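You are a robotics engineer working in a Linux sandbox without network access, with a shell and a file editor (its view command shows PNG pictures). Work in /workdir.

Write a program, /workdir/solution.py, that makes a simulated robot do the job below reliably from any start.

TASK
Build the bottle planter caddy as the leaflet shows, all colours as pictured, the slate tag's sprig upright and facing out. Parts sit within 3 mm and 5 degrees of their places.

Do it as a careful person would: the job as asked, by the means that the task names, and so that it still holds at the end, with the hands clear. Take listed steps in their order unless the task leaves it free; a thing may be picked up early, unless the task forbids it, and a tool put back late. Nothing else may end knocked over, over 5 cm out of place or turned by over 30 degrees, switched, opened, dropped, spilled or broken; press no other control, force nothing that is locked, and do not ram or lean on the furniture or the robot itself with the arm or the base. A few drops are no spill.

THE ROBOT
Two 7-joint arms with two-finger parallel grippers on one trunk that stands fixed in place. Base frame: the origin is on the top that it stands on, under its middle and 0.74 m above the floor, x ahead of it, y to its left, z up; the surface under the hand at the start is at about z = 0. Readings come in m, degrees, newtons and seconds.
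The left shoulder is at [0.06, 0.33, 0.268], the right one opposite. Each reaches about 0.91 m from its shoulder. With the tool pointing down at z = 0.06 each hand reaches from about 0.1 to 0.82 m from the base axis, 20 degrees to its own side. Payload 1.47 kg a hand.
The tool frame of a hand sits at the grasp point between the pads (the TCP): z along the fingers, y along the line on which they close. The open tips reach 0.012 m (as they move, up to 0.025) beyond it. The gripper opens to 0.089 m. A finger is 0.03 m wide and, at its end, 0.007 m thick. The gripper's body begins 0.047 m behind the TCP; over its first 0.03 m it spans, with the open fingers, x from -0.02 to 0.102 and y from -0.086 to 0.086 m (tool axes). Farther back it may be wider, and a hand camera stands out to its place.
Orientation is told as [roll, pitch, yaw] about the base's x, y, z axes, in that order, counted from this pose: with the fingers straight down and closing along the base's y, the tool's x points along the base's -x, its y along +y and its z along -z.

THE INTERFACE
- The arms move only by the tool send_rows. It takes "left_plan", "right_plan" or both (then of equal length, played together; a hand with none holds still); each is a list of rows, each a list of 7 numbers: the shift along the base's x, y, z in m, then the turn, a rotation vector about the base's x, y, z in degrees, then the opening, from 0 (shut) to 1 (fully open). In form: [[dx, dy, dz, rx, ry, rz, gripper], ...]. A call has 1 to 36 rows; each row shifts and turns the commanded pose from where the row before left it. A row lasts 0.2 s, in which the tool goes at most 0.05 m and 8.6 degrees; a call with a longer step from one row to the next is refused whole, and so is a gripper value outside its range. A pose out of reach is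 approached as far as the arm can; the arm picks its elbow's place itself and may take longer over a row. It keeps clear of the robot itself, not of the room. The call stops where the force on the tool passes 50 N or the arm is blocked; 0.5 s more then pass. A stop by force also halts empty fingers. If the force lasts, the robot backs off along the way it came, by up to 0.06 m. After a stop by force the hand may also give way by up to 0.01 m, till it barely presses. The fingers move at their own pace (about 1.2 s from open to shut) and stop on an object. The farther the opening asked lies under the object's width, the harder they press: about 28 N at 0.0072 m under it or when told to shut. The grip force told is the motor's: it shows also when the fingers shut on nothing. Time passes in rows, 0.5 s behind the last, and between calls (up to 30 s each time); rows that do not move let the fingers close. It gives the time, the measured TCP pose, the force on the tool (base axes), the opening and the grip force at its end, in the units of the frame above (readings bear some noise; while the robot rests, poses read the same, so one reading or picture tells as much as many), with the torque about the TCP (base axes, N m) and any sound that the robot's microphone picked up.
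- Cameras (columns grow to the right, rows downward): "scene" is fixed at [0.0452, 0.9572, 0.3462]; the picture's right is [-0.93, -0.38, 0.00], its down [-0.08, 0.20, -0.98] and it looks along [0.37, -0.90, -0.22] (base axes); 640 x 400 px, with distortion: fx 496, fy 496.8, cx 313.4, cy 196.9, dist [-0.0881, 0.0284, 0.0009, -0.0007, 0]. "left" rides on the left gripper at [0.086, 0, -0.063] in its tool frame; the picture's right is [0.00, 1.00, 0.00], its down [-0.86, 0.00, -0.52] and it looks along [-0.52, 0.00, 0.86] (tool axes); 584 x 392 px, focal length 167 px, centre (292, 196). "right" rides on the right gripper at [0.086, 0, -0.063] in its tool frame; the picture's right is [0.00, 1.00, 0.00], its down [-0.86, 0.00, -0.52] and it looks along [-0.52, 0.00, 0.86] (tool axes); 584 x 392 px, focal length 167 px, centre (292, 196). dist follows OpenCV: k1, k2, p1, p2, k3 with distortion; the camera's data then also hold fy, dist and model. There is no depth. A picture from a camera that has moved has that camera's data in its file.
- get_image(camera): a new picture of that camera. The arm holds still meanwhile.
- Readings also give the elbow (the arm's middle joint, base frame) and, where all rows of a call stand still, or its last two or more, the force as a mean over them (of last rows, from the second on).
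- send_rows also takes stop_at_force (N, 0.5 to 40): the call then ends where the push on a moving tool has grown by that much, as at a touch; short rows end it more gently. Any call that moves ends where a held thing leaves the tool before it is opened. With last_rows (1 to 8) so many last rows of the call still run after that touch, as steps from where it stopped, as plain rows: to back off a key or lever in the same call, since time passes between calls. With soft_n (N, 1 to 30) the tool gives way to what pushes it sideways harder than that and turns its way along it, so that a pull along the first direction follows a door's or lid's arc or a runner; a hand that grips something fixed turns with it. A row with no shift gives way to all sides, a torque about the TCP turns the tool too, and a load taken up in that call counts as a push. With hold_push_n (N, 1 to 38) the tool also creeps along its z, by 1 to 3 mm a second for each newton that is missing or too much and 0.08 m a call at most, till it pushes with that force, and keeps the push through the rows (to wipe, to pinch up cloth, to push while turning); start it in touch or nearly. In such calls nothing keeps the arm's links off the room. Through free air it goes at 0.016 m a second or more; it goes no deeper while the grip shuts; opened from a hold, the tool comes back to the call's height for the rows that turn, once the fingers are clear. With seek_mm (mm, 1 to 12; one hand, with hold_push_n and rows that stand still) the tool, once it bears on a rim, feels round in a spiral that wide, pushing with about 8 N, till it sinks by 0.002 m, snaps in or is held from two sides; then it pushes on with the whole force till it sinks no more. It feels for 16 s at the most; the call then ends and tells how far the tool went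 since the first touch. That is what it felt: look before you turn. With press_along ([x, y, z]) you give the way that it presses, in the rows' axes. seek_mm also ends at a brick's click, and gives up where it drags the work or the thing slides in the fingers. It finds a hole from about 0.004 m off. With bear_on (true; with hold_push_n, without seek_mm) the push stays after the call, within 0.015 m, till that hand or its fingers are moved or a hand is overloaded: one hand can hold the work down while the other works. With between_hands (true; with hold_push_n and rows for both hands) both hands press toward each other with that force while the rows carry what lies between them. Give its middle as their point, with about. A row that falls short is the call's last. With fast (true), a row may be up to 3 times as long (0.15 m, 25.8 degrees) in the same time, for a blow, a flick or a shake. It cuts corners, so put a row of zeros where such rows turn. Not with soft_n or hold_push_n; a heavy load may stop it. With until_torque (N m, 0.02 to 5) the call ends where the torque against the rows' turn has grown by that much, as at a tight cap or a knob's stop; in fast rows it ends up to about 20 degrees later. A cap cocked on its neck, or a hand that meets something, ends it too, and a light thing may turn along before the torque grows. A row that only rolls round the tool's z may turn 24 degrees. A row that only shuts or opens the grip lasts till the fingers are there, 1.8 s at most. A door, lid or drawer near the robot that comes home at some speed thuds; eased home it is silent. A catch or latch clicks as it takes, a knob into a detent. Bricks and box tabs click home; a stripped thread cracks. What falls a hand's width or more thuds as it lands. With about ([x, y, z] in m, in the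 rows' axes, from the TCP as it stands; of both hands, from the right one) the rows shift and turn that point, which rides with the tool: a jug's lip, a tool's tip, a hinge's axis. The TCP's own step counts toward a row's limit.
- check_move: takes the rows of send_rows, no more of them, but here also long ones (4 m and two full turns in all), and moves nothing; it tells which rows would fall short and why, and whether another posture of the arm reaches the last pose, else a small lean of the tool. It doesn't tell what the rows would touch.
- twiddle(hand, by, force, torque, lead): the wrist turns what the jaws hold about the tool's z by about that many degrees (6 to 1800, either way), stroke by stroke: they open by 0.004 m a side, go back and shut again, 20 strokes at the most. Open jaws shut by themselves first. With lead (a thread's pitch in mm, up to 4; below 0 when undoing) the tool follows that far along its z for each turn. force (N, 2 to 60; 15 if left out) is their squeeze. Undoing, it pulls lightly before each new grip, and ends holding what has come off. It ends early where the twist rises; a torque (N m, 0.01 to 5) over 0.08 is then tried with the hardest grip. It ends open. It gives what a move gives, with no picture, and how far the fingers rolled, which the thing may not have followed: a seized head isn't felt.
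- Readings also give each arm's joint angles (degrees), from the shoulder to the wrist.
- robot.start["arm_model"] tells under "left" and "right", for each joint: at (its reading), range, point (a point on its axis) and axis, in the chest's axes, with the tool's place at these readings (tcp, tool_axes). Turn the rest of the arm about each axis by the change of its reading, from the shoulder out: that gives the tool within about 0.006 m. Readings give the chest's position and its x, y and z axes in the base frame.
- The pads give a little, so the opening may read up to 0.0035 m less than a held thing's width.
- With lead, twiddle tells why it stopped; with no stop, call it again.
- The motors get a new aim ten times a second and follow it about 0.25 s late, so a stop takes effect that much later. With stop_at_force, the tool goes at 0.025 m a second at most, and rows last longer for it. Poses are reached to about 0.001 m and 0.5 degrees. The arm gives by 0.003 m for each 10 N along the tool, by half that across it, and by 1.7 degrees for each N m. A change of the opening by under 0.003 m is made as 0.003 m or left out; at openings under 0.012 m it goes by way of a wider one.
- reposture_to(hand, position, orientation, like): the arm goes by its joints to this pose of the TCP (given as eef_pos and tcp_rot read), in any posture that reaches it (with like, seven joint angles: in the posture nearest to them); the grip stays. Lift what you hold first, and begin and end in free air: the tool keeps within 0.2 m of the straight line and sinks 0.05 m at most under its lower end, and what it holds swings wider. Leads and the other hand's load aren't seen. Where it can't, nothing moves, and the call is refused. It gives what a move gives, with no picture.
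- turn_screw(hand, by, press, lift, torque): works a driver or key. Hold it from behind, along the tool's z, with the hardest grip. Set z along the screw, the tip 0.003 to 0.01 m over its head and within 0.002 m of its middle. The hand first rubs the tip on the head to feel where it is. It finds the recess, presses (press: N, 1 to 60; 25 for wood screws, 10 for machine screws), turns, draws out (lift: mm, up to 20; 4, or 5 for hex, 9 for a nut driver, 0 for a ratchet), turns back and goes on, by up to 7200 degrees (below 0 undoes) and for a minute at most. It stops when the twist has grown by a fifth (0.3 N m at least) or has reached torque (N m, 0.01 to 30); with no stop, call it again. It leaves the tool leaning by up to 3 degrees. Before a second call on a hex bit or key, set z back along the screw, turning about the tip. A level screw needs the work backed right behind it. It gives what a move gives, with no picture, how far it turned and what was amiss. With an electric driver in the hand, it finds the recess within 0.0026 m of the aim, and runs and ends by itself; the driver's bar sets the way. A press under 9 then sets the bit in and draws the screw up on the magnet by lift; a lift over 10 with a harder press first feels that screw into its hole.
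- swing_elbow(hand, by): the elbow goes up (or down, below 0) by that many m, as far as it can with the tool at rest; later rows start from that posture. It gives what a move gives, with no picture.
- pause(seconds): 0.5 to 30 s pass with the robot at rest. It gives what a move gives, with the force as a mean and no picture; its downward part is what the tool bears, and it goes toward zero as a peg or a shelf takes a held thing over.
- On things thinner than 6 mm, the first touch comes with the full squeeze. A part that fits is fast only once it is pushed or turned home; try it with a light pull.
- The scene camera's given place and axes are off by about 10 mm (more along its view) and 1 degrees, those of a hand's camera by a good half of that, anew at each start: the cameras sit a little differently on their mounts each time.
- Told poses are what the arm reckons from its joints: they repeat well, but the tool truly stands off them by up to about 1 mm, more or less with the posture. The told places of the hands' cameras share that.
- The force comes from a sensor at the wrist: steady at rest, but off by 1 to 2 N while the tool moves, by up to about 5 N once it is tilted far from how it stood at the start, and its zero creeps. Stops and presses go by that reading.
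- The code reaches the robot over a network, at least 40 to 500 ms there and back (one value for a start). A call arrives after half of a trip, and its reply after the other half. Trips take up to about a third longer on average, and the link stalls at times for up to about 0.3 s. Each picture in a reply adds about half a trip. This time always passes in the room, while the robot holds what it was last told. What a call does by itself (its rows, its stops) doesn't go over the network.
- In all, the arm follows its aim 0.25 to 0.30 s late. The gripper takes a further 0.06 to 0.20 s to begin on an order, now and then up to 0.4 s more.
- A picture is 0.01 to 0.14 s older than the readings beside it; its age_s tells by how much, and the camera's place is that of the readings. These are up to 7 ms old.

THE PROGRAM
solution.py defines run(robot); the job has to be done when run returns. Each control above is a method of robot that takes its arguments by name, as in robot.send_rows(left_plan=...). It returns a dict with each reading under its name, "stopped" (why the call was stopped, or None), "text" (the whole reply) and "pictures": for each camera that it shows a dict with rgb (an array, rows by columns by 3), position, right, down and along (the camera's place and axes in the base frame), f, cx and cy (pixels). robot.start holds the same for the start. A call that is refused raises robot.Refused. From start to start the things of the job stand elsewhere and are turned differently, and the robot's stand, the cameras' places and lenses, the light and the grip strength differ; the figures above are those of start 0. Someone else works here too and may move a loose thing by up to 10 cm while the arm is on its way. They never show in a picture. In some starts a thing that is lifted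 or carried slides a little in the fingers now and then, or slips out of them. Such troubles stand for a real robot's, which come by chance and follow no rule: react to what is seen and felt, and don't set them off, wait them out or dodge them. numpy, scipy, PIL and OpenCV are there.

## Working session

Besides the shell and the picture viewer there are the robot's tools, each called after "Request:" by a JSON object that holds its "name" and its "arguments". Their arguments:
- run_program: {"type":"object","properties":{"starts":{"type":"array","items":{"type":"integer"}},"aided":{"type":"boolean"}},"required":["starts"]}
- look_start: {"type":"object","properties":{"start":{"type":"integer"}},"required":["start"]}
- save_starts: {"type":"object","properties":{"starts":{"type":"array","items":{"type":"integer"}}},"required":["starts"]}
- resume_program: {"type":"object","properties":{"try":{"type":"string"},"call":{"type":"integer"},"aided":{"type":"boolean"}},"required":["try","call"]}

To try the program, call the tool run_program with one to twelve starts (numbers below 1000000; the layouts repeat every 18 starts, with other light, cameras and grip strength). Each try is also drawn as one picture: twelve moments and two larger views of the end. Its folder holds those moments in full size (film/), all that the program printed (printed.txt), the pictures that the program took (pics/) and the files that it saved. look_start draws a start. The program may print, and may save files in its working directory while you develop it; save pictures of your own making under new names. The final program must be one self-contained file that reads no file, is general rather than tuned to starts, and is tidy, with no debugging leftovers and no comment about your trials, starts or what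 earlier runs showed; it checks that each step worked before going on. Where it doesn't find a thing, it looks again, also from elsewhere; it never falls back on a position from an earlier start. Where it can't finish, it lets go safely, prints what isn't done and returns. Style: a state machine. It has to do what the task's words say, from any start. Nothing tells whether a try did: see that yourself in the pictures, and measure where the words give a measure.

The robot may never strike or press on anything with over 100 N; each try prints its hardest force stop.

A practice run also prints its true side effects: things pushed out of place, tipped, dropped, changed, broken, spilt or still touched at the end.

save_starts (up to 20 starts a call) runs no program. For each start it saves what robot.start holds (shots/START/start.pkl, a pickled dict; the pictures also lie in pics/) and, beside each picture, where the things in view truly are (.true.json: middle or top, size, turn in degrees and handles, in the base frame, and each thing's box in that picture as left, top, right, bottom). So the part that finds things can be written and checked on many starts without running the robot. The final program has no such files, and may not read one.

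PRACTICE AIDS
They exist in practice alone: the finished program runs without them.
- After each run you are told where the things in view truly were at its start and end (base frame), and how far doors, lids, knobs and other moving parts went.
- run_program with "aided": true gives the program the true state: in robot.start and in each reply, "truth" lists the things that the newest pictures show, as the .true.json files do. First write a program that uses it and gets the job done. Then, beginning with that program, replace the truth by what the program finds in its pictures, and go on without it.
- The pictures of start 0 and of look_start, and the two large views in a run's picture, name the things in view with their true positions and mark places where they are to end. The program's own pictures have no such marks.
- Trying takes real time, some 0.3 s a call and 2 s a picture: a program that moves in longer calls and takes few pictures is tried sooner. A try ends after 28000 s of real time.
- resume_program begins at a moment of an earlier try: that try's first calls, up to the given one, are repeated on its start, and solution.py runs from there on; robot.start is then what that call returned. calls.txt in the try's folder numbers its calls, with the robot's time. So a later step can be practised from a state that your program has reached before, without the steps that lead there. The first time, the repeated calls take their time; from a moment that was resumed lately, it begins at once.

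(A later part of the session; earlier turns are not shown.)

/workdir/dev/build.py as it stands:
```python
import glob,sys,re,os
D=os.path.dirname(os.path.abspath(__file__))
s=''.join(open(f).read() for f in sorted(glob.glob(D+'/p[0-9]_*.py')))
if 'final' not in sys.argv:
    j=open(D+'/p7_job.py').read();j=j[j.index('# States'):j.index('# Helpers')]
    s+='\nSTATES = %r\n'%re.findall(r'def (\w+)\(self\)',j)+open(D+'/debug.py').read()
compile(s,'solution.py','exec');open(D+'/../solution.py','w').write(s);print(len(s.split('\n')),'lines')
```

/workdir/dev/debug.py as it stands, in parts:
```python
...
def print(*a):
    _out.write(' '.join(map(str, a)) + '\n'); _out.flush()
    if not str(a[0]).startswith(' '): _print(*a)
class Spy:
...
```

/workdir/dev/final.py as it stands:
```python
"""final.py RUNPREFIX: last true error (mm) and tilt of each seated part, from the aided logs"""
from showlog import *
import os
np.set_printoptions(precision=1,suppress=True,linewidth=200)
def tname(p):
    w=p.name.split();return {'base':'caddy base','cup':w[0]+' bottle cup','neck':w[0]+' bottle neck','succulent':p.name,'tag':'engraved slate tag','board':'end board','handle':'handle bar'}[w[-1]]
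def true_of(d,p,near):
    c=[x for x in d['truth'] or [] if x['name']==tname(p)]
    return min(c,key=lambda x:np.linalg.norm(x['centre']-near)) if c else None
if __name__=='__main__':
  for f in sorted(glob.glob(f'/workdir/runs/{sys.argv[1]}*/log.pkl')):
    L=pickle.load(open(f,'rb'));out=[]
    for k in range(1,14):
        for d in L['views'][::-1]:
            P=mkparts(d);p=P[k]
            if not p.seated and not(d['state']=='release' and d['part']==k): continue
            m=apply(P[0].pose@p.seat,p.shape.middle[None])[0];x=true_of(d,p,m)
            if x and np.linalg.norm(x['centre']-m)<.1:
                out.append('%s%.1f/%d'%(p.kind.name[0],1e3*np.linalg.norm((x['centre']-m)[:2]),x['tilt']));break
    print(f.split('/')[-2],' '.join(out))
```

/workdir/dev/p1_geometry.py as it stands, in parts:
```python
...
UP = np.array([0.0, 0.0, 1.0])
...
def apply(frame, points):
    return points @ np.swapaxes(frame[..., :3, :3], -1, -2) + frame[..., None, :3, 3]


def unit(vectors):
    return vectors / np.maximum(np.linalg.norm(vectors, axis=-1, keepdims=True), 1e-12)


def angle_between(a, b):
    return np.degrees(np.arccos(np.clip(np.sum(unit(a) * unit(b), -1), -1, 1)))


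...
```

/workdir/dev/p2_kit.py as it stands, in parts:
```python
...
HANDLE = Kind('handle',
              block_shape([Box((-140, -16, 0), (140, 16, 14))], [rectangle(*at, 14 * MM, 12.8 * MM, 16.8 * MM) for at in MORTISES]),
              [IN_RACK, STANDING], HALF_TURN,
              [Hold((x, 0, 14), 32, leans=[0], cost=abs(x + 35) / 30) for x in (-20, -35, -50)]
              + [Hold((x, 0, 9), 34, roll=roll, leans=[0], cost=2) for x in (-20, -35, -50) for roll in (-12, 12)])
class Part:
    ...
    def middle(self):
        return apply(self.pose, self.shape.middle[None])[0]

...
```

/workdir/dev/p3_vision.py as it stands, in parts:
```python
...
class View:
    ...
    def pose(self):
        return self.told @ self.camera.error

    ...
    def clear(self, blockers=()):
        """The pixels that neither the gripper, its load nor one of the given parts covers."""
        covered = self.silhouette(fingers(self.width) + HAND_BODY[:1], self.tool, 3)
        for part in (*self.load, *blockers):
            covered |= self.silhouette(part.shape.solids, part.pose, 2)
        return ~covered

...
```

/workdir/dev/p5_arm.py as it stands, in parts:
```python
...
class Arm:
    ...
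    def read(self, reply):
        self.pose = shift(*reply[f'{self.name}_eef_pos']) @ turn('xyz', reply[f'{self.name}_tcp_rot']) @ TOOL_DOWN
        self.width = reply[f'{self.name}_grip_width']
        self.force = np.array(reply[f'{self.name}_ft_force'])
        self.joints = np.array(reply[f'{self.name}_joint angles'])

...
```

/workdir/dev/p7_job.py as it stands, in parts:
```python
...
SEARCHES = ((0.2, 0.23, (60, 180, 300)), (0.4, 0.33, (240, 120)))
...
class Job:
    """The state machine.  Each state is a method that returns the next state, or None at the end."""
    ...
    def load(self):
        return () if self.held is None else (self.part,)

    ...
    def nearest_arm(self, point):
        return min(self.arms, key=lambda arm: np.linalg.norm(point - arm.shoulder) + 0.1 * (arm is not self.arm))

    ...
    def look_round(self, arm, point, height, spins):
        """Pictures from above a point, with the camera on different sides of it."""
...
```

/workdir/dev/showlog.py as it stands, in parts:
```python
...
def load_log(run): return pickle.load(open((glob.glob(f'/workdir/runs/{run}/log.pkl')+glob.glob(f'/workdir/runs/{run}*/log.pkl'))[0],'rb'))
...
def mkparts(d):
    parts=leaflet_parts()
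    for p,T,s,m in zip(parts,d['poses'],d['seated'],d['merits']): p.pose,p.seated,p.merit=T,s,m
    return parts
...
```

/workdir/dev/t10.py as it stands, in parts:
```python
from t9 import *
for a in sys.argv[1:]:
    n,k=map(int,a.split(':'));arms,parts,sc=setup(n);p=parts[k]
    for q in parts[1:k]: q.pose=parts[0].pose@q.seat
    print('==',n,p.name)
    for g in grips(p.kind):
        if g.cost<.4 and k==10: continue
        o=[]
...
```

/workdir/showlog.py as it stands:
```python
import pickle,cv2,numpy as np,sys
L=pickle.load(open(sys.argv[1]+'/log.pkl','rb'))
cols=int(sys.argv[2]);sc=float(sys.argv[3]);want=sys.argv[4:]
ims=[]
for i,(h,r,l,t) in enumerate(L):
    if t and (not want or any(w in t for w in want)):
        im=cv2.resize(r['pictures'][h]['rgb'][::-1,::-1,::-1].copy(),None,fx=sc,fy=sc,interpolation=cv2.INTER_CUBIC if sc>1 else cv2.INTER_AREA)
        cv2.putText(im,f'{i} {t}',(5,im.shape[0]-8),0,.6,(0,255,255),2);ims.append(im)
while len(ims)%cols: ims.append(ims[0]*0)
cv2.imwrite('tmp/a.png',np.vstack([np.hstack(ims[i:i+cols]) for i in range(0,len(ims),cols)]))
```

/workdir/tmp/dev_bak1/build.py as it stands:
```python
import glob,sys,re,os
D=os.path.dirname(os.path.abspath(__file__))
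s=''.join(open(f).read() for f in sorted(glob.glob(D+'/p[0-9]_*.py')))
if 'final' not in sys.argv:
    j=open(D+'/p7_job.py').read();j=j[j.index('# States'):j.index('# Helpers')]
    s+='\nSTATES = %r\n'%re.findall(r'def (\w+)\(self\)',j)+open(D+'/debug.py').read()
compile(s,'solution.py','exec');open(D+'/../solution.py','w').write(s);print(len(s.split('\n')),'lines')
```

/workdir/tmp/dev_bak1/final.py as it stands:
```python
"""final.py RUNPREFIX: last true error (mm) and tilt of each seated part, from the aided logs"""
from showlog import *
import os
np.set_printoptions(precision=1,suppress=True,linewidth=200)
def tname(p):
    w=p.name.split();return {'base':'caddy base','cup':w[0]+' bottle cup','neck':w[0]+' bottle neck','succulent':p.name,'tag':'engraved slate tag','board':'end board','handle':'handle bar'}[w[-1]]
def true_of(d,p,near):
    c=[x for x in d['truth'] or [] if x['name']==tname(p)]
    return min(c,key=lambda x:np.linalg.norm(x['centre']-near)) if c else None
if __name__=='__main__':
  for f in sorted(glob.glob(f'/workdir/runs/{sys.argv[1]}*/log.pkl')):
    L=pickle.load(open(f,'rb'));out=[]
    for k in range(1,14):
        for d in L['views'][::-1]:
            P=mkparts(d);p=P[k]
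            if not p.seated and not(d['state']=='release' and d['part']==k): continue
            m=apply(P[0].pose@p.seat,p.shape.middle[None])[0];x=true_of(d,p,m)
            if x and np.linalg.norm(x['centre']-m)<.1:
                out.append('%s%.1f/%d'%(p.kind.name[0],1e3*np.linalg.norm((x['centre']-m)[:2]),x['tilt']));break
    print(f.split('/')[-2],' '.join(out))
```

Request:
{"name": "run_program", "arguments": {"starts": [10,11,14,15,17,2], "aided": true}}

```text
start 10: the program ran to its end; ended at 958 s after 638 calls; force stops 0; side effects: none; picture: runs/019_start10/film.png
truly, at the start (base frame, m): caddy base middle [0.236, 0.088, 0.017], turned 7.0 degrees; green bottle cup middle [0.07, 0.21, 0.035], turned -171.0 degrees; green bottle neck middle [0.483, 0.405, 0.04], turned 93.0 degrees; green succulent middle [0.428, -0.177, 0.031], turned 100.0 degrees; amber bottle cup middle [0.372, 0.445, 0.035], turned -178.0 degrees; amber bottle neck middle [0.426, 0.241, 0.04], turned 152.0 degrees; purple succulent middle [0.213, -0.207, 0.031], turned -64.0 degrees; blue bottle cup middle [0.273, 0.223, 0.035], turned -52.0 degrees; blue bottle neck middle [0.28, 0.409, 0.04], turned -97.0 degrees; yellow succulent middle [0.29, -0.11, 0.031], turned -70.0 degrees; end board middle [0.369, -0.285, 0.115], turned 7.0 degrees; end board middle [0.438, -0.276, 0.115], turned 7.0 degrees; handle bar middle [0.463, 0.015, 0.019], turned -91.0 degrees; engraved slate tag middle [0.299, -0.294, 0.037], turned -83.0 degrees; green lantern pane middle [0.392, -0.408, 0.071], turned -90.0 degrees; blue lantern pane middle [0.342, -0.408, 0.071], turned -90.0 degrees
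truly, at the end (base frame, m): caddy base middle [0.236, 0.088, 0.017], turned 7.0 degrees; green bottle cup middle [0.166, 0.087, 0.049], turned -137.0 degrees; green bottle neck middle [0.166, 0.087, 0.071], turned 20.0 degrees; green succulent middle [0.166, 0.087, 0.111], turned 88.0 degrees; amber bottle cup middle [0.236, 0.096, 0.049], turned 40.0 degrees; amber bottle neck middle [0.235, 0.096, 0.071], turned 108.0 degrees; purple succulent middle [0.236, 0.096, 0.111], turned -66.0 degrees; blue bottle cup middle [0.305, 0.105, 0.049], turned -62.0 degrees; blue bottle neck middle [0.305, 0.105, 0.072], turned -160.0 degrees; yellow succulent middle [0.305, 0.105, 0.111], turned -52.0 degrees; end board middle [0.357, 0.103, 0.117], turned 7.0 degrees; end board middle [0.115, 0.073, 0.117], turned 7.0 degrees; handle bar middle [0.237, 0.088, 0.207], turned 7.0 degrees; engraved slate tag middle [0.242, 0.049, 0.039], turned 7.0 degrees; grooved post middle [0.393, -0.82, 0.075], turned -90.0 degrees; lantern base middle [0.335, -0.67, 0.081], turned -90.0 degrees
truly, parts that move: door lever turns from 0 (shut) to 40 (open) degrees: -0 at the start, -0 to -0 on the way, -0 at the end
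green cup: it is not where it was
The caddy is built.
sim 957.9 MB 563 cpu 117 real 866 views 138

start 11: the program ran to its end; ended at 956 s after 564 calls; force stops 0; side effects: none; picture: runs/019_start11/film.png
truly, at the start (base frame, m): caddy base middle [0.31, 0.11, 0.017], turned -90.0 degrees; green bottle cup middle [0.347, 0.316, 0.035], turned -141.0 degrees; green bottle neck middle [0.192, 0.361, 0.04], turned 35.0 degrees; green succulent middle [0.445, -0.052, 0.031], turned -112.0 degrees; amber bottle cup middle [0.442, 0.257, 0.035], turned -58.0 degrees; amber bottle neck middle [0.469, 0.51, 0.04], turned 140.0 degrees; purple succulent middle [0.303, -0.09, 0.031], turned 159.0 degrees; blue bottle cup middle [0.344, 0.521, 0.035], turned -26.0 degrees; blue bottle neck middle [0.222, 0.498, 0.04], turned 102.0 degrees; yellow succulent middle [0.592, -0.16, 0.031], turned -175.0 degrees; end board middle [0.365, -0.2, 0.115], turned 0.0 degrees; end board middle [0.435, -0.2, 0.115], turned 0.0 degrees; handle bar middle [0.18, 0.127, 0.007], turned 104.0 degrees; engraved slate tag middle [0.295, -0.2, 0.037], turned -90.0 degrees; red lantern pane middle [0.442, -0.308, 0.071], turned -90.0 degrees; green lantern pane middle [0.392, -0.308, 0.071], turned -90.0 degrees
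truly, at the end (base frame, m): caddy base middle [0.31, 0.11, 0.017], turned -90.0 degrees; green bottle cup middle [0.318, 0.18, 0.049], turned -173.0 degrees; green bottle neck middle [0.318, 0.18, 0.071], turned -15.0 degrees; green succulent middle [0.318, 0.179, 0.111], turned -102.0 degrees; amber bottle cup middle [0.318, 0.109, 0.049], turned -28.0 degrees; amber bottle neck middle [0.318, 0.109, 0.072], turned 73.0 degrees; purple succulent middle [0.318, 0.109, 0.111], turned 179.0 degrees; blue bottle cup middle [0.318, 0.04, 0.049], turned -107.0 degrees; blue bottle neck middle [0.318, 0.039, 0.071], turned 2.0 degrees; yellow succulent middle [0.318, 0.04, 0.111], turned -145.0 degrees; end board middle [0.31, 0.232, 0.117], turned 90.0 degrees; end board middle [0.31, -0.012, 0.117], turned 90.0 degrees; handle bar middle [0.31, 0.11, 0.207], turned 90.0 degrees; engraved slate tag middle [0.271, 0.11, 0.039], turned -90.0 degrees; grooved post middle [0.392, -0.72, 0.075], turned -90.0 degrees
truly, parts that move: door lever turns from 0 (shut) to 40 (open) degrees: -0 at the start, -0 to -0 on the way, -0 at the end
green cup: the left hand did not arrive (stopped in row 6 (left hand): the held thing left the tool; the commanded pose is now the measured one)
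The caddy is built.
sim 955.7 MB 576 cpu 92 real 854 views 131

start 14: the program ran to its end; ended at 946 s after 591 calls; force stops 0; side effects: none; picture: runs/019_start14/film.png
truly, at the start (base frame, m): caddy base middle [0.311, 0.017, 0.017], turned -90.0 degrees; green bottle cup middle [0.203, 0.001, 0.035], turned 110.0 degrees; green bottle neck middle [0.38, 0.234, 0.04], turned -158.0 degrees; green succulent middle [0.579, -0.248, 0.031], turned 124.0 degrees; amber bottle cup middle [0.101, 0.179, 0.035], turned -38.0 degrees; amber bottle neck middle [0.445, 0.354, 0.021], turned -112.0 degrees; purple succulent middle [0.214, -0.238, 0.031], turned 24.0 degrees; blue bottle cup middle [0.105, 0.077, 0.035], turned 150.0 degrees; blue bottle neck middle [0.281, 0.37, 0.052], turned -101.0 degrees; yellow succulent middle [0.477, -0.154, 0.031], turned -97.0 degrees; end board middle [0.365, -0.3, 0.115], turned 0.0 degrees; end board middle [0.435, -0.3, 0.115], turned 0.0 degrees; handle bar middle [0.413, 0.011, 0.019], turned -90.0 degrees; engraved slate tag middle [0.295, -0.3, 0.037], turned -90.0 degrees; red lantern pane middle [0.442, -0.408, 0.071], turned -90.0 degrees; green lantern pane middle [0.392, -0.408, 0.071], turned -90.0 degrees
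truly, at the end (base frame, m): caddy base middle [0.311, 0.017, 0.017], turned -90.0 degrees; green bottle cup middle [0.318, 0.087, 0.049], turned 130.0 degrees; green bottle neck middle [0.319, 0.087, 0.071], turned 174.0 degrees; green succulent middle [0.317, 0.086, 0.111], turned 175.0 degrees; amber bottle cup middle [0.319, 0.016, 0.049], turned -28.0 degrees; amber bottle neck middle [0.318, 0.016, 0.072], turned 163.0 degrees; purple succulent middle [0.319, 0.016, 0.111], turned 55.0 degrees; blue bottle cup middle [0.319, -0.053, 0.049], turned 170.0 degrees; blue bottle neck middle [0.319, -0.053, 0.072], turned -174.0 degrees; yellow succulent middle [0.319, -0.053, 0.111], turned -67.0 degrees; end board middle [0.311, -0.105, 0.117], turned 90.0 degrees; end board middle [0.311, 0.139, 0.117], turned 90.0 degrees; handle bar middle [0.311, 0.017, 0.207], turned -90.0 degrees; engraved slate tag middle [0.272, 0.016, 0.039], turned -90.0 degrees; grooved post middle [0.393, -0.82, 0.075], turned -90.0 degrees; lantern base middle [0.335, -0.67, 0.081], turned -90.0 degrees
truly, parts that move: door lever turns from 0 (shut) to 40 (open) degrees: -0 at the start, -0 to -0 on the way, -0 at the end
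green succulent: it has left the fingers
The caddy is built.
sim 945.9 MB 568 cpu 92 real 845 views 129

start 15: the program ran to its end; ended at 883 s after 588 calls; force stops 0; side effects: none; picture: runs/019_start15/film.png
truly, at the start (base frame, m): caddy base middle [0.305, 0.107, 0.017], turned -84.0 degrees; green bottle cup middle [0.421, 0.323, 0.035], turned -55.0 degrees; green bottle neck middle [0.448, 0.489, 0.04], turned -34.0 degrees; green succulent middle [0.438, -0.094, 0.031], turned -153.0 degrees; amber bottle cup middle [0.347, 0.502, 0.035], turned -89.0 degrees; amber bottle neck middle [0.196, 0.416, 0.04], turned 17.0 degrees; purple succulent middle [0.161, 0.208, 0.031], turned 39.0 degrees; blue bottle cup middle [0.316, 0.31, 0.035], turned -71.0 degrees; blue bottle neck middle [0.178, 0.316, 0.04], turned 18.0 degrees; yellow succulent middle [0.528, -0.16, 0.031], turned -53.0 degrees; end board middle [0.258, -0.19, 0.115], turned -1.0 degrees; end board middle [0.328, -0.191, 0.115], turned -1.0 degrees; handle bar middle [0.432, 0.118, 0.019], turned 85.0 degrees; engraved slate tag middle [0.188, -0.188, 0.037], turned -91.0 degrees; red lantern pane middle [0.442, -0.308, 0.071], turned -90.0 degrees; green lantern pane middle [0.392, -0.308, 0.071], turned -90.0 degrees
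truly, at the end (base frame, m): caddy base middle [0.305, 0.106, 0.017], turned -84.0 degrees; green bottle cup middle [0.306, 0.177, 0.049], turned -89.0 degrees; green bottle neck middle [0.306, 0.177, 0.071], turned -88.0 degrees; green succulent middle [0.306, 0.177, 0.111], turned -138.0 degrees; amber bottle cup middle [0.314, 0.108, 0.049], turned -163.0 degrees; amber bottle neck middle [0.314, 0.108, 0.071], turned -68.0 degrees; purple succulent middle [0.314, 0.108, 0.111], turned 45.0 degrees; blue bottle cup middle [0.321, 0.038, 0.049], turned -115.0 degrees; blue bottle neck middle [0.321, 0.038, 0.071], turned -25.0 degrees; yellow succulent middle [0.321, 0.038, 0.111], turned -57.0 degrees; end board middle [0.292, 0.228, 0.117], turned -84.0 degrees; end board middle [0.318, -0.015, 0.117], turned 96.0 degrees; handle bar middle [0.305, 0.106, 0.207], turned 96.0 degrees; engraved slate tag middle [0.267, 0.102, 0.039], turned -84.0 degrees; grooved post middle [0.393, -0.72, 0.075], turned -90.0 degrees
truly, parts that move: door lever turns from 0 (shut) to 40 (open) degrees: -0 at the start, -0 to -0 on the way, -0 at the end
The caddy is built.
sim 882.9 MB 572 cpu 91 real 825 views 128

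start 17: the program ran to its end; ended at 893 s after 542 calls; force stops 0; side effects: none; picture: runs/019_start17/film.png
truly, at the start (base frame, m): caddy base middle [0.31, 0.21, 0.017], turned -90.0 degrees; green bottle cup middle [0.576, 0.578, 0.035], turned -122.0 degrees; green succulent middle [0.526, -0.087, 0.031], turned 142.0 degrees; amber bottle neck middle [0.402, 0.582, 0.04], turned 9.0 degrees; purple succulent middle [0.102, 0.169, 0.031], turned -159.0 degrees; blue bottle cup middle [0.279, 0.624, 0.035], turned -117.0 degrees; blue bottle neck middle [0.376, 0.402, 0.04], turned 104.0 degrees; yellow succulent middle [0.205, 0.089, 0.031], turned -146.0 degrees; end board middle [0.353, -0.089, 0.115], turned -2.0 degrees; end board middle [0.423, -0.091, 0.115], turned -2.0 degrees; handle bar middle [0.449, 0.193, 0.019], turned 101.0 degrees; engraved slate tag middle [0.283, -0.086, 0.037], turned -92.0 degrees; bottle neck rack middle [0.365, 0.52, 0.017], turned -90.0 degrees; handle rest middle [0.457, 0.249, 0.006], turned -99.0 degrees; red lantern pane middle [0.442, -0.208, 0.071], turned -90.0 degrees; green lantern pane middle [0.392, -0.208, 0.071], turned -90.0 degrees
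truly, at the end (base frame, m): caddy base middle [0.31, 0.21, 0.017], turned -90.0 degrees; green bottle cup middle [0.318, 0.281, 0.049], turned -162.0 degrees; green bottle neck middle [0.318, 0.281, 0.072], turned -84.0 degrees; green succulent middle [0.318, 0.281, 0.111], turned 172.0 degrees; amber bottle cup middle [0.318, 0.21, 0.049], turned 70.0 degrees; amber bottle neck middle [0.319, 0.21, 0.072], turned -51.0 degrees; purple succulent middle [0.318, 0.21, 0.111], turned -119.0 degrees; blue bottle cup middle [0.319, 0.14, 0.049], turned 153.0 degrees; blue bottle neck middle [0.319, 0.14, 0.072], turned 53.0 degrees; yellow succulent middle [0.319, 0.14, 0.111], turned -126.0 degrees; end board middle [0.31, 0.332, 0.117], turned 90.0 degrees; end board middle [0.31, 0.088, 0.117], turned -90.0 degrees; handle bar middle [0.31, 0.21, 0.207], turned 90.0 degrees; engraved slate tag middle [0.271, 0.21, 0.039], turned -90.0 degrees; grooved post middle [0.393, -0.62, 0.075], turned -90.0 degrees
truly, parts that move: door lever turns from 0 (shut) to 40 (open) degrees: -0 at the start, -0 to -0 on the way, -0 at the end
The caddy is built.
sim 893.1 MB 565 cpu 86 real 771 views 126

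start 2: the program ran to its end; ended at 828 s after 523 calls; force stops 0; side effects: none; picture: runs/019_start2/film.png
truly, at the start (base frame, m): caddy base middle [0.277, 0.054, 0.017], turned -97.0 degrees; green bottle cup middle [0.253, 0.265, 0.035], turned -93.0 degrees; green bottle neck middle [0.381, 0.317, 0.04], turned -85.0 degrees; green succulent middle [0.107, 0.033, 0.031], turned 116.0 degrees; amber bottle cup middle [0.487, 0.391, 0.035], turned 157.0 degrees; amber bottle neck middle [0.225, 0.441, 0.04], turned 78.0 degrees; purple succulent middle [0.418, -0.131, 0.031], turned 94.0 degrees; blue bottle cup middle [0.138, 0.249, 0.035], turned -118.0 degrees; blue bottle neck middle [0.3, 0.461, 0.04], turned -100.0 degrees; yellow succulent middle [0.044, -0.096, 0.031], turned 34.0 degrees; end board middle [0.331, -0.237, 0.115], turned -2.0 degrees; end board middle [0.401, -0.239, 0.115], turned -2.0 degrees; handle bar middle [0.428, 0.079, 0.019], turned -92.0 degrees; engraved slate tag middle [0.261, -0.235, 0.037], turned -92.0 degrees; planter leaflet middle [0.576, 0.071, 0.133], turned -90.0 degrees; handle rest middle [0.428, 0.079, 0.006], turned -92.0 degrees
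truly, at the end (base frame, m): caddy base middle [0.277, 0.054, 0.017], turned -97.0 degrees; end board middle [0.262, -0.067, 0.117], turned 83.0 degrees; end board middle [0.291, 0.175, 0.117], turned 83.0 degrees; handle bar middle [0.277, 0.054, 0.207], turned -97.0 degrees; engraved slate tag middle [0.238, 0.059, 0.039], turned -96.0 degrees; grooved post middle [0.343, -0.77, 0.075], turned -90.0 degrees; post rack middle [0.315, -0.77, 0.015], turned -90.0 degrees; lantern base middle [0.285, -0.62, 0.081], turned -90.0 degrees
truly, parts that move: door lever turns from 0 (shut) to 40 (open) degrees: -0 at the start, -0 to -0 on the way, -0 at the end
The caddy is built.
sim 827.9 MB 559 cpu 111 real 783 views 128
```

```bash
cd /workdir/dev; python3 final.py 019; for r in 019_start11 019_start14 012_start2; do echo "== $r"; grep -B9 -A2 -m1 'left the' ../runs/$r/log.txt | sed -E 's/ r\[[^]]*\]//; s/ +/ /g; s/ j\[[^]]*\]//' | cut -c1-150; done; echo; echo "slides:"; for r in ../runs/01[2689]*; do grep '  held' $r/log.txt | sed -E 's/\[[0-9 ]+\] //' | python3 -c "
import sys,re
o=[]
for l in sys.stdin:
    v=[float(x) for x in re.findall(r'-?\d+\.\d*',l.split('[')[-1])]
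    if len(v)==6 and (max(map(abs,v[:3]))>2.5 or max(map(abs,v[3:]))>2.5): o.append(' '.join(l.split()[1:]))
if o: print('$r'[8:],len(o),o[0],'|',o[-1])
"; done
```

```text
019_start10 c1.1/0 c1.0/0 c1.0/0 n1.2/0 n1.3/0 n1.0/1 s1.4/1 s1.3/0 s1.2/0 t0.6/0 e2.2/0 e0.9/0
019_start11 c1.0/0 c1.1/0 c1.2/0 n0.9/0 n1.1/0 n1.2/1 s1.0/1 s1.1/1 s1.1/1 t1.1/0 e0.8/0 e1.2/0
019_start14 c1.0/0 c0.4/0 c0.9/0 n0.9/1 n0.7/1 n0.9/1 s1.7/5 s0.3/0 s0.9/1 t0.4/0 e0.9/0 e0.9/0
019_start15 c1.0/0 c1.8/0 c1.3/0 n1.0/0 n1.8/0 n1.3/1 s1.0/1 s1.7/0 s1.3/1 t0.8/0 e1.2/0 e0.8/0
019_start17 c1.4/0 c0.4/0 c0.8/0 n1.4/0 n0.9/1 n0.8/0 s1.3/0 s0.4/1 s0.7/1 t0.5/0 e0.3/0 e0.5/0
019_start2 c0.3/0 c0.7/0 c1.7/0 n0.4/0 n1.7/2 n2.5/1 s0.6/1 s0.6/4 s1.3/2 t0.9/0 e1.8/0 e0.6/0
== 019_start11
 #148 view 45
 seen green cup 0.37 0.34 [ 1.2 -0.4 -0.1]
 [grip] green cup t274 real331
 #149 t276 l n3 d[ 1.3 0.8 -10. ] g70 -> p[348.1 316. 102.3] w69.9 F[ 0.5 -0.2 0.4] 
 #150 t279 l n10 d[ -0.4 -0.6 -39.5] g70 F5 -> p[347.2 314.8 62. ] w69.9 F[ 0.6 -0.4 0.3] 
 #151 t280 l n1 d[0.3 0.4 0.5] g70 F5 -> p[347.6 316.1 63.3] w69.9 F[ 0.4 -0.2 -0.1] 
 #152 t281 l n1 d[ 0. -0.5 -0.3] g70 F5 -> p[347.2 314.9 63.4] w69.9 F[ 0.4 -0.1 0. ] 
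 #153 t282 l n1 d[0. 0. 0.] g42 -> p[347.3 315. 63.5] w54.1 F[0.3 0.3 0. ] 
 #154 view 46
 #155 t284 l n11 d[ 0. 0. 101.5] g42 -> p[347.8 315.2 111.8] w42.1 F[ 0.2 0.2 -0.3] stopped in row 6 (left hand): the held thing left the tool; the co
green cup: the left hand did not arrive (stopped in row 6 (left hand): the held thing left the tool; the commanded pose is now the measured one)
 [recover] green cup t284 real337
== 019_start14
 [carry] green succulent t554 real550
 #339 check every row is in reac
 #340 t556 r n2 d[ 0. 0. 46.3] g38 -> p[ 577.9 -247.8 207.2] w50.0 F[ 0. 0.1 -0.1] 
 #341 t560 r n17 d[-258.5 334.4 -0.7] g38 -> p[319.3 86.8 205.6] w50.0 F[-0.2 0. -0.2] 
 #342 reposture_to r -> p[319.7 86.1 205.7] 
 #343 t562 r n1 d[ -0.3 0.5 -19.2] g38 -> p[319. 87.7 186.7] w50.0 F[-0.3 0. -0.1] 
 #344 view 85
 base 0.84 [-0.5 -0.3 -0. 0. -0. 0. ]
 [seat] green succulent t562 real556
 #345 t563 r n3 d[-0.1 -1.4 -9.2] g38 F4 -> p[319.4 86. 177.1] w38.0 F[-0.4 0. 0. ] stopped in row 3 (right hand): the held thing left the tool; the c
 #346 t564 r n3 d[0. 0. 6.] g38 -> p[318.9 85.7 183.4] w38.0 F[-0.3 0. -0.2] 
 #347 view 86
== 012_start2
 #370 t587 r n3 d[ -1.4 -0.8 -10. ] g60 -> p[ 399.8 -239.2 247.8] w60.0 F[-0.2 -0.3 -0.5] 
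 #371 t591 r n15 d[ 0.5 -0.1 -56.5] g60 F5 -> p[ 400.6 -239.4 190.4] w60.0 F[-0.2 -0.3 -0.3] 
 #372 t592 r n1 d[0. 0. 0.] g32 -> p[ 400.8 -239.2 190.9] w44.0 F[-0.4 -0.5 0.5] 
 #373 view 100
 held left end board 0.63 [ 0.3 -1.8 -0.2 0.4 0.3 0. ]
 #374 t596 r n9 d[ 0. 0. 86.7] g32 -> p[ 400.4 -239.3 277.9] w44.0 F[ 0. -0.3 -1. ] 
 [carry] left end board t596 real1068
 #375 check every row is in reac
 #376 t598 r n3 d[-0. 0. 60.] g32 -> p[ 400.1 -239.6 337.1] w44.0 F[-0.3 -0.2 -1.3] 
 #377 t600 r n16 d[-110.1 415.6 0.8] g32 -> p[409.6 -45.7 337.8] w32.0 F[ 0.1 -0.5 -0.3] stopped in row 8 (right hand): the held thing left the tool; 
 !! ['heard: thud']
left end board: the right hand did not arrive (stopped in row 8 (right hand): the held thing left the tool; the commanded pose is now the measured one

slides:
012_start11 9 left end board 0.68 [-3.4 0. -0.3 -0. -1.1 0. ] | left end board 0.72 [-4.3 0.9 1.2 -0.3 -0.8 -0. ]
012_start5 2 amber neck 0.75 [-2.8 0. 1.2 0. -0.6 -0. ] | slate tag 0.8 [-3. 0.4 1.5 -0.2 -1.3 0. ]
016_start12 8 left end board 1 [ 0.8 -0.3 3.6 0.2 0.4 -0. ] | right end board 8 [-3.2 0. 10.1 0.1 -0. 0. ]
016_start13 4 right end board 0 [-2.6 -0.5 0.1 0.2 -0.6 0. ] | right end board 8 [-3.1 -0.9 0.3 0.4 -0.7 0.1]
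016_start16 3 amber cup 1 [-2.7 0.1 1.2 -0.1 -0.8 0. ] | amber cup 8 [-3.2 0.2 1.6 -0.2 -0.8 0. ]
016_start6 13 slate tag 3 [ 2.7 0.1 6.9 0. 0.6 -0.1] | slate tag 8 [ 2.5 0.1 6.9 0. 0.3 -0.1]
016_start7 3 right end board 8 [-3.1 -0.4 0.6 0.1 -0.5 0. ] | right end board 8 [-3. -0.6 0.4 0.2 -0.6 0. ]
018_start16 3 right end board 0 [-4.8 -0.6 1.7 0.1 -1.1 -0.1] | right end board 1 [-2.7 -0.5 1.7 0.1 -0.5 -0. ]
018_start8 3 right end board 1 [ 0.2 -0.1 3.6 0. 0.1 -0. ] | right end board 2 [ 0.8 -0.2 4.3 0. 0.5 -0. ]
018_start9 6 right end board 8 [ 3.6 0.8 0.4 -0.3 1.2 0.2] | right end board 8 [ 3.5 0.2 1.1 -0.2 1.8 0.2]
019_start10 9 blue cup 3 [ 1.3 -0.2 7.7 0.1 -0.7 -0. ] | right end board 8 [-2.8 -0.8 0.7 0.4 -0.3 0.1]
019_start14 5 slate tag 2 [ 0.4 -0.1 5.9 0.1 -0.1 0. ] | slate tag 8 [ 0.9 -0.2 5.7 -0. -0.5 0. ]
019_start2 2 right end board 0 [-2.9 -0.8 0.6 0.3 -0.7 -0. ] | right end board 1 [-2.7 -0.6 0.7 0.2 -0.5 0. ]
```

```bash
cd /workdir/dev; python3 - <<'E'
from showlog import *
L=load_log('018_start3')
d=L['views'][99]
for x in d['truth']:
    if x['name'] in('yellow succulent','caddy base','end board'): print(x)
print([x['name'] for x in d['truth']])
L=load_log('012_start2')
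for d in L['views'][-8:]:
    for x in d['truth']:
        if x['name']=='end board' and x['tilt']>5: y=x
print(y)
E
cat exp.py; cat x3.py | head -40; grep -n 'amber neck\|purple succ' ../runs/019_start2/log.txt | head -30
```

```text
{'name': 'caddy base', 'centre': [0.275, 0.034, 0.017], 'size': [0.28, 0.104, 0.034], 'yaw': -88.0, 'tilt': 0, 'foot_top_z': [0.0, 0.034]}
{'name': 'yellow succulent', 'centre': [0.563, -0.222, 0.024], 'size': [0.051, 0.05, 0.062], 'yaw': -62.0, 'tilt': 81, 'foot_top_z': [-0.015, 0.062]}
{'name': 'end board', 'centre': [0.315, -0.25, 0.115], 'size': [0.012, 0.044, 0.205], 'yaw': 0.0, 'tilt': 0, 'foot_top_z': [0.012, 0.217]}
{'name': 'end board', 'centre': [0.385, -0.25, 0.115], 'size': [0.012, 0.044, 0.205], 'yaw': 0.0, 'tilt': 0, 'foot_top_z': [0.012, 0.217]}
['caddy base', 'green bottle cup', 'green bottle neck', 'green succulent', 'amber bottle cup', 'amber bottle neck', 'purple succulent', 'blue bottle cup', 'blue bottle neck', 'yellow succulent', 'end board', 'end board', 'handle bar', 'engraved slate tag', 'red lantern pane', 'planter leaflet']
{'name': 'end board', 'centre': [0.201, 0.186, 0.045], 'size': [0.012, 0.044, 0.205], 'yaw': 83.0, 'tilt': 107, 'foot_top_z': [-0.006, 0.097]}
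import glob,sys,os
D=os.path.dirname(os.path.abspath(__file__))
s=''.join(open(f).read() for f in sorted(glob.glob(D+'/p[1-5]_*.py')))+open(sys.argv[1]).read()
s=s.replace("robot.start['arm_model'][name]['point'][0], robot.start['chest position']","(0.06, 0.33 * self.side, 0.268), 0")
open(D+'/../solution.py','w').write(s)
import pickle
def run(robot):
    arms=[Arm(robot,'left'),Arm(robot,'right')];out=[]
    tag=[x for x in robot.start['truth'] if 'slate' in x['name']]
    c=np.array(tag[0]['centre']) if tag else np.array([.295,-.3,0])
    arms.sort(key=lambda a:np.linalg.norm(c-a.shoulder));a,b=arms
    for x in arms: x.move([lifted(x.pose,max(.35-x.pose[2,3],MM))])
    b.swing_to((.29,85*b.side,.38,180,0,0))
    r,az=a.stations(shift(*c)[None]@TOOL_DOWN)[0,:2]
    for z,spins in ((.32,(30,90,150,210,270,330)),(.26,(330,270,210,150,90,30))):
        for s in spins:
            a.swing_to((max(r,.24),az,z,s,0,0));v=a.look()
            out.append(dict(hand=a.name,jpg=cv2.imencode('.png',v.rgb)[1],told=v.told,lens=v.lens,tool=v.tool,width=v.width))
    pickle.dump(out,open('extra.pkl','wb'))
115:  found amber neck [224.7 439.6  40. ] 0.4
118:  found purple succulent [ 418.2 -130.9   32.1] 0.4
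329: [plan] amber neck t424 real469
333: [approach] amber neck t424 real470
338:  seen amber neck 0.66 0.4 [-1.   0.6  0.6]
339: [grip] amber neck t430 real473
345: [carry] amber neck t439 real478
353: [seat] amber neck t446 real485
362: [release] amber neck t464 real501
365: [verify] amber neck t467 real503
367:  check amber neck 1 1.9 0.66 0.41
368: [choose] amber neck t467 real503
451: [plan] purple succulent t550 real568
455: [approach] purple succulent t550 real570
459:  seen purple succulent 0.3 0.4 [-0.6  1.2  0.1]
460: [grip] purple succulent t556 real573
467: [carry] purple succulent t565 real578
474: [seat] purple succulent t570 real581
485: [release] purple succulent t585 real594
488: [verify] purple succulent t588 real595
490:  check purple succulent 1 2.9 0.52 0.41
491: [choose] purple succulent t588 real596
```

```bash
cd /workdir/dev; cat > final.py <<'E'
"""final.py RUNPREFIX: last true error (mm, against the true base) and tilt of each seated part, from the aided logs"""
from showlog import *
import os
np.set_printoptions(precision=1,suppress=True,linewidth=200)
def tname(p):
    w=p.name.split();return {'base':'caddy base','cup':w[0]+' bottle cup','neck':w[0]+' bottle neck','succulent':p.name,'tag':'engraved slate tag','board':'end board','handle':'handle bar'}[w[-1]]
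def true_of(d,p,near):
    c=[x for x in d['truth'] or [] if x['name']==tname(p)]
    return min(c,key=lambda x:np.linalg.norm(x['centre']-near)) if c else None
if __name__=='__main__':
  for f in sorted(glob.glob(f'/workdir/runs/{sys.argv[1]}*/log.pkl')):
    L=pickle.load(open(f,'rb'));out=[]
    for k in range(1,14):
        for d in L['views'][::-1]:
            P=mkparts(d);p=P[k]
            if P[0].pose is None or not p.seated and not(d['state']=='verify' and d['part']==k): continue
            b=true_of(d,P[0],P[0].middle())
            if not b: continue
            B=P[0].pose.copy();B[:2,3]=b['centre'][:2]
            m=apply(B@p.seat,p.shape.middle[None])[0];x=true_of(d,p,m)
            if x and np.linalg.norm(x['centre']-m)<.1:
                out.append('%s%.1f/%d'%(p.kind.name[0],1e3*np.linalg.norm((x['centre']-m)[:2]),x['tilt']));break
    print(f.split('/')[-2],' '.join(out))
E
python3 final.py 019; sed -n '353,367p;474,490p' ../runs/019_start2/log.txt | sed -E 's/ +/ /g; s/ j\[[^]]*\]//; s/stopped in row [0-9]+ \((left|right) hand\): //' | cut -c1-140
```

```text
019_start10 c0.6/0 c1.1/0 c0.7/0 n0.6/0 n0.4/0 n0.7/1 s0.7/1 s1.2/0 s0.8/0 t1.0/0 e1.3/0 e0.3/0 h1.3/0
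019_start11 c0.2/0 c1.0/0 c0.1/0 n0.2/0 n1.0/0 n1.0/1 s1.1/1 s1.0/1 s0.0/1 t0.1/0 e0.4/0 e0.1/0 h0.3/0
019_start14 c1.1/0 c1.0/0 c0.1/0 n0.1/1 n1.5/1 n0.1/1 s2.4/5 s1.0/0 s0.2/1 t1.0/0 e0.2/0 e0.2/0 h0.4/0
019_start15 c0.6/0 c1.5/0 c0.9/0 n0.6/0 n1.4/0 n0.9/1 s0.5/1 s1.4/0 s0.8/1 t0.7/0 e0.8/0 e0.4/0 h0.6/0
019_start17 c0.9/0 c0.1/0 c0.9/0 n0.9/0 n0.9/1 n0.8/0 s0.8/0 s0.2/1 s0.8/1 t0.0/0 e0.2/0 e0.3/0 h0.4/0
019_start2 c0.8/0 c0.8/0 c0.6/0 n0.7/0 n1.3/2 n1.6/1 s0.6/1 s1.7/4 s0.9/2 t0.5/0 e0.6/0 e0.7/0 h0.8/0
 [seat] amber neck t446 real485
 #261 t448 l n3 d[-0.7 -0.2 -8.7] r[-0. -0.2 0.1] g42 F4 -> p[284. 50.4 170.8] w52.8 F[ 0.4 0. -0.5] 
 #262 view 72
 base 0.8 [ 0.1 -0.4 0.1 -0. 0. 0. ]
 #263 t456 l n36 d[ 0.3 -0.2 -35.6] r[0.1 0.1 0.1] g42 F3 -> p[284.1 51. 134.3] w52.8 F[ 0.1 0.1 -0.4] 
 #264 t461 l n26 d[ 0.2 -0.1 -25.7] r[0.1 0.1 0. ] g42 F3 -> p[284.1 50.7 114.3] w52.8 F[0.2 0.5 0.6] touch; the commanded pose now lies on 
 #265 t464 l n12 d[0. 0. 0.] r[0. 0. 0.] g42 press -> p[284. 51. 114.1] w52.8 F[0.1 1.2 3. ] 
 #266 view 73
 seated? 2.0 1.7
 [release] amber neck t464 real501
 #267 t465 l n1 d[0. 0. 0.] r[ 0. -0. 0.] g63 -> p[283.9 51.3 112.5] w63.2 F[0.1 0.2 0.3] 
 #268 t467 l n6 d[ 0. 0. 53.4] r[ 0. -0. 0.] g63 -> p[284. 51.5 165.7] w63.2 F[ 0.3 -0.1 0.4] 
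 [verify] amber neck t467 real503
 #269 view 74
 check amber neck 1 1.9 0.66 0.41
 [seat] purple succulent t570 real581
 #340 t571 l n3 d[-0.1 0.9 -9. ] r[-0. 0.1 0. ] g38 F4 -> p[283.4 54.4 177.6] w50.8 F[ 0.2 -0.1 0.3] 
 #341 view 90
 base 0.82 [-0.1 0.1 0. 0. 0. 0. ]
 #342 t572 l n1 d[-0.4 -0.3 0. ] r[-0. 0.1 0. ] g38 F5 -> p[282.9 53.7 177.8] w50.8 F[0.2 0.2 0.2] 
 #343 t573 l n1 d[-0.1 -0. -0.1] r[ 0.4 -0.2 0. ] g38 F5 -> p[282.9 53.7 177.7] w50.8 F[0. 0. 0.2] 
 #344 t581 l n36 d[ -0.1 0.2 -35.5] r[-0. 0.1 0. ] g38 F3 -> p[283.2 53.9 142.6] w50.8 F[ 1.1 -0.3 2.3] 
 #345 t582 l n5 d[-0. 0. -4.9] r[-0. 0. 0.] g38 F3 -> p[283. 54. 142.7] w50.8 F[ 0.9 -0.6 1.2] touch; the commanded pose now lies on the row
 #346 t585 l n12 d[0. 0. 0.] r[0. 0. 0.] g38 press -> p[283.1 53.9 142.5] w50.8 F[ 1.1 -0.1 3.6] 
 #347 view 91
 seated? 2.4 2.3
 [release] purple succulent t585 real594
 #348 t586 l n1 d[0. 0. 0.] r[ 0. 0. -0.] g59 -> p[282.9 54.4 141.2] w59.2 F[0.2 0. 0.6] 
 #349 t588 l n6 d[ 0. 0. 51.6] r[0. 0. 0.] g59 -> p[282.8 54.3 192.7] w59.2 F[-0.2 0.1 0.3] 
 [verify] purple succulent t588 real595
 #350 view 92
 check purple succulent 1 2.9 0.52 0.41
```

```bash
cd /workdir/dev; cat > t22.py <<'E'
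from final import *
for f in sorted(glob.glob('/workdir/runs/01[689]*/log.pkl')):
    L=pickle.load(open(f,'rb'));out=[]
    for k in range(4,10):
        S=[d for d in L['views'] if d['state']=='seat' and d['part']==k];V=[d for d in L['views'] if d['state']=='verify' and d['part']==k]
        if not S or not V: continue
        d=S[0];P=mkparts(d);p=P[k];T=d['tool']@d['held'];m=apply(T,p.shape.middle[None])[0];x=true_of(d,p,m);b=true_of(d,P[0],P[0].middle())
        if not x or not b: continue
        e=(np.array(x['centre'])-m)-(np.array(b['centre'])-P[0].middle());e[2]=0;ax=unit(d['tool'][:3,0]*(1,1,0));ay=unit(d['tool'][:3,1]*(1,1,0))
        y=true_of(V[-1],p,m)
        out.append('%s(%4.1f %4.1f t%d l%2.0f>%s)'%(p.kind.name[0],1e3*e@ax,1e3*e@ay,x['tilt'],angle_between(-UP,d['tool'][:3,2]),y and y['tilt']))
    print(f.split('/')[-2][:3]+f.split('/')[-2][9:].rjust(3),' '.join(out))
E
python3 t22.py
```

```text
016 12 n(-0.7 -0.2 t0 l 0>0) n(-0.8  0.2 t0 l 1>0) n(-0.9  0.1 t0 l20>0) s( 0.1 -0.6 t1 l 0>1) s(-0.7  0.1 t2 l 9>1) s(-0.1 -0.3 t0 l 0>1)
016 13 n( 0.5  0.7 t0 l 0>1) n( 0.9  0.6 t1 l 1>0) n( 2.8 -0.2 t1 l 0>1) s( 1.0  0.2 t0 l 0>2) s( 1.1 -0.1 t0 l 9>1) s( 0.1 -0.2 t0 l 0>1)
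016 16 n(-0.2  0.3 t0 l10>0) n( 2.3 -0.0 t1 l10>1) n(-0.1  1.0 t0 l 1>1) s(-1.1  0.5 t0 l10>1) s(-1.0  0.4 t1 l10>1) s(-0.4  0.2 t0 l10>1)
016  6 n( 0.0  0.7 t1 l 0>0) n( 0.8  0.1 t1 l 1>1) n( 0.8 -0.0 t0 l10>0) s(-0.2  0.3 t0 l10>0) s(-0.3 -0.5 t0 l10>1) s(-1.1 -0.8 t0 l 0>0)
016  7 n( 0.3 -0.6 t0 l 0>0) n( 0.4 -1.1 t1 l 0>1) n( 1.3  0.3 t0 l20>1) s( 0.4 -0.2 t0 l 0>0) s(-0.6  0.2 t1 l 1>1) s(-0.0 -0.2 t1 l 1>3)
018  1 n( 0.6  0.6 t0 l 0>0) n( 1.1  0.8 t0 l20>0) n(-0.7  0.2 t1 l 1>1) s(-1.1  0.8 t1 l 1>1) s( 0.0  0.6 t0 l 1>1) s(-0.3  0.6 t0 l 1>1)
018 16 n(-0.2  0.3 t0 l10>0) n( 0.7 -0.2 t0 l 0>0) n( 0.5  0.6 t0 l 0>1) s(-0.1 -0.4 t0 l 0>0) s(-1.8 -0.0 t1 l10>1) s( 0.4  0.3 t1 l11>1)
018  3 n(-0.8  0.2 t0 l 0>1) n( 2.0  0.3 t0 l20>1) n( 1.3  0.4 t1 l21>1) s(-1.3  0.7 t2 l 1>3) s(-0.6  0.3 t1 l 1>1)
018  8 n( 0.5 -0.1 t0 l 0>1) n( 0.5  0.3 t1 l10>0) n( 0.1  0.9 t1 l 0>0) s( 0.3 -0.3 t1 l11>1) s( 0.4 -0.2 t1 l 1>1) s( 0.4 -0.5 t1 l 1>1)
018  9 n(-0.0 -0.6 t1 l 1>0) n(-0.3  0.4 t0 l20>1) n(-0.8  0.3 t0 l20>0) s(-1.6  0.0 t1 l 0>1) s(-0.3 -0.1 t1 l 1>1) s(-0.3 -0.3 t1 l 0>1)
019 10 n(-0.3 -0.4 t0 l 0>0) n(-0.3  0.4 t0 l 0>0) n( 0.4 -0.1 t1 l 1>1) s(-0.4 -0.5 t1 l 1>1) s( 0.4  0.9 t1 l11>0) s( 1.4  0.6 t1 l 1>0)
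019 11 n( 1.7 -0.3 t1 l20>0) n( 0.3  0.6 t0 l 0>0) n( 0.5  0.3 t0 l 1>1) s( 0.2  0.8 t1 l 0>1) s(-0.1  0.7 t1 l 0>1) s(-0.2  0.2 t1 l 9>1)
019 14 n(-0.0  0.1 t0 l 0>0) n( 0.4  0.5 t0 l40>1) n( 0.9 -0.3 t1 l 9>1) s(-0.9 -0.5 t1 l10>0) s(-1.0  0.4 t0 l 0>1)
019 15 n( 0.2  0.1 t0 l 1>0) n(-0.4  0.7 t1 l21>0) n( 1.4  0.1 t0 l20>1) s(-0.5 -0.2 t1 l 1>1) s( 0.2 -0.9 t0 l10>0) s(-1.1 -1.0 t1 l 0>1)
019 17 n( 0.6 -0.1 t0 l20>0) n( 1.0  0.3 t0 l 0>1) n( 0.6 -0.2 t0 l 0>0) s( 0.7  0.5 t0 l 0>0) s( 0.7 -0.3 t1 l11>1) s(-0.6  0.3 t1 l 1>1)
019  2 n(-0.6  1.1 t1 l 0>1) n( 1.8  0.9 t1 l10>2) n( 0.4  1.0 t1 l 1>1) s( 0.1 -0.6 t1 l 1>1) s(-0.5 -1.0 t1 l 0>4) s( 0.4  2.0 t1 l 1>1)
```

```bash
cd /workdir/dev
python3 - <<'E'
s=open('build.py').read()
s=s.replace("compile(s,","for a in sys.argv[1:]:\n    if a.endswith('.py'): s+=open(D+'/'+a).read()\n    elif '=' in a: s+='\\n'+a+'\\n'\ncompile(s,")
open('build.py','w').write(s)
E
cat > xdrop.py <<'E'

# ---- injected drops (development only): DROPS = chance per part index, MOST_DROPS per run
DROPS = {k: 0.3 for k in range(1, 14)}
MOST_DROPS = 99
_plain = Spy.__getattr__
_D = dict(rng=None, due={}, n=0)
def _getattr(s, name):
    call = _plain(s, name)
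    if name != 'send_rows': return call
    def send(**k):
        job = s.job
        if _D['rng'] is None: _D['rng'] = np.random.default_rng(int(s.start['pictures']['left']['rgb'].sum()))
        rng = _D['rng']; i = job.parts.index(job.part)
        if job.held is None or i == 0 or 'soft_n' in k or job.now not in ('grip', 'carry'): return call(**k)
        if i not in _D['due']: _D['due'][i] = rng.integers(1, 32) if rng.random() < DROPS.get(i, 0) and _D['n'] < MOST_DROPS else 1e9
        key = 'left_plan' if 'left_plan' in k else 'right_plan'; rows = [list(r) for r in k[key]]
        if job.now == 'carry' and np.sum(np.array(rows)[:, 2]) < -0.005: _D['due'][i] = min(_D['due'][i], len(rows) - 1) if _D['due'][i] < 1e8 else 1e9
        if _D['due'][i] >= len(rows):
            _D['due'][i] -= len(rows); return call(**k)
        n = int(_D['due'][i]); _D['due'][i] = 1e9; _D['n'] += 1; shut = rows[0][6]
        rows = rows[:n + 4]
        for r in rows[n:]: r[6] = min(1.0, shut + 0.26)
        r = call(**{key: rows}); call(**{key: [[0, 0, 0, 0, 0, 0, rows[-1][6]]] * 3}); r = call(**{key: [[0, 0, 0, 0, 0, 0, shut]]})
        print('DROP', job.part.name, np.round(r[key[:-5] + '_eef_pos'], 3).tolist())
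        return dict(r, stopped='the held thing left the tool')
    return send
Spy.__getattr__ = _getattr
E
cat > xskip.py <<'E'

# ---- data gathering: after a drop only look round, then go on with the next part
_origin = None
def _search(self):
    part = self.part; self.now = 'lost'
    if part.last_seen is not None and self.base.pose is not None:
        centre = apply(part.last_seen, part.shape.middle[None])[0]
        try:
            for reach, height, spins in SEARCHES: self.look_round(self.nearest_arm(centre), centre, height, spins)
        except Trouble as t: print('look', t)
    part.seated = True
    return self.choose
Job.search = _search
_goal = Job.goal
Job.goal = lambda self: self.base.pose @ self.part.seat if self.part.kind is HANDLE else _goal(self)
_choose = Job.choose
def _choose2(self):
    if 'set' not in _D:
        _D['set'] = 1; k0 = FIRST[int(abs(self.base.pose[0, 3]) * 1e5) % len(FIRST)]; print('first dropped', k0)
        DROPS.clear(); DROPS.update({k: 1 for k in range(k0, 14)})
    return _choose(self)
Job.choose = _choose2
Job.lay_base = lambda self: setattr(self.base, 'seated', True) or self.choose
FIRST = [1, 1, 4, 4, 7]
E
python3 build.py xdrop.py xskip.py
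```

```text
1734 lines
```

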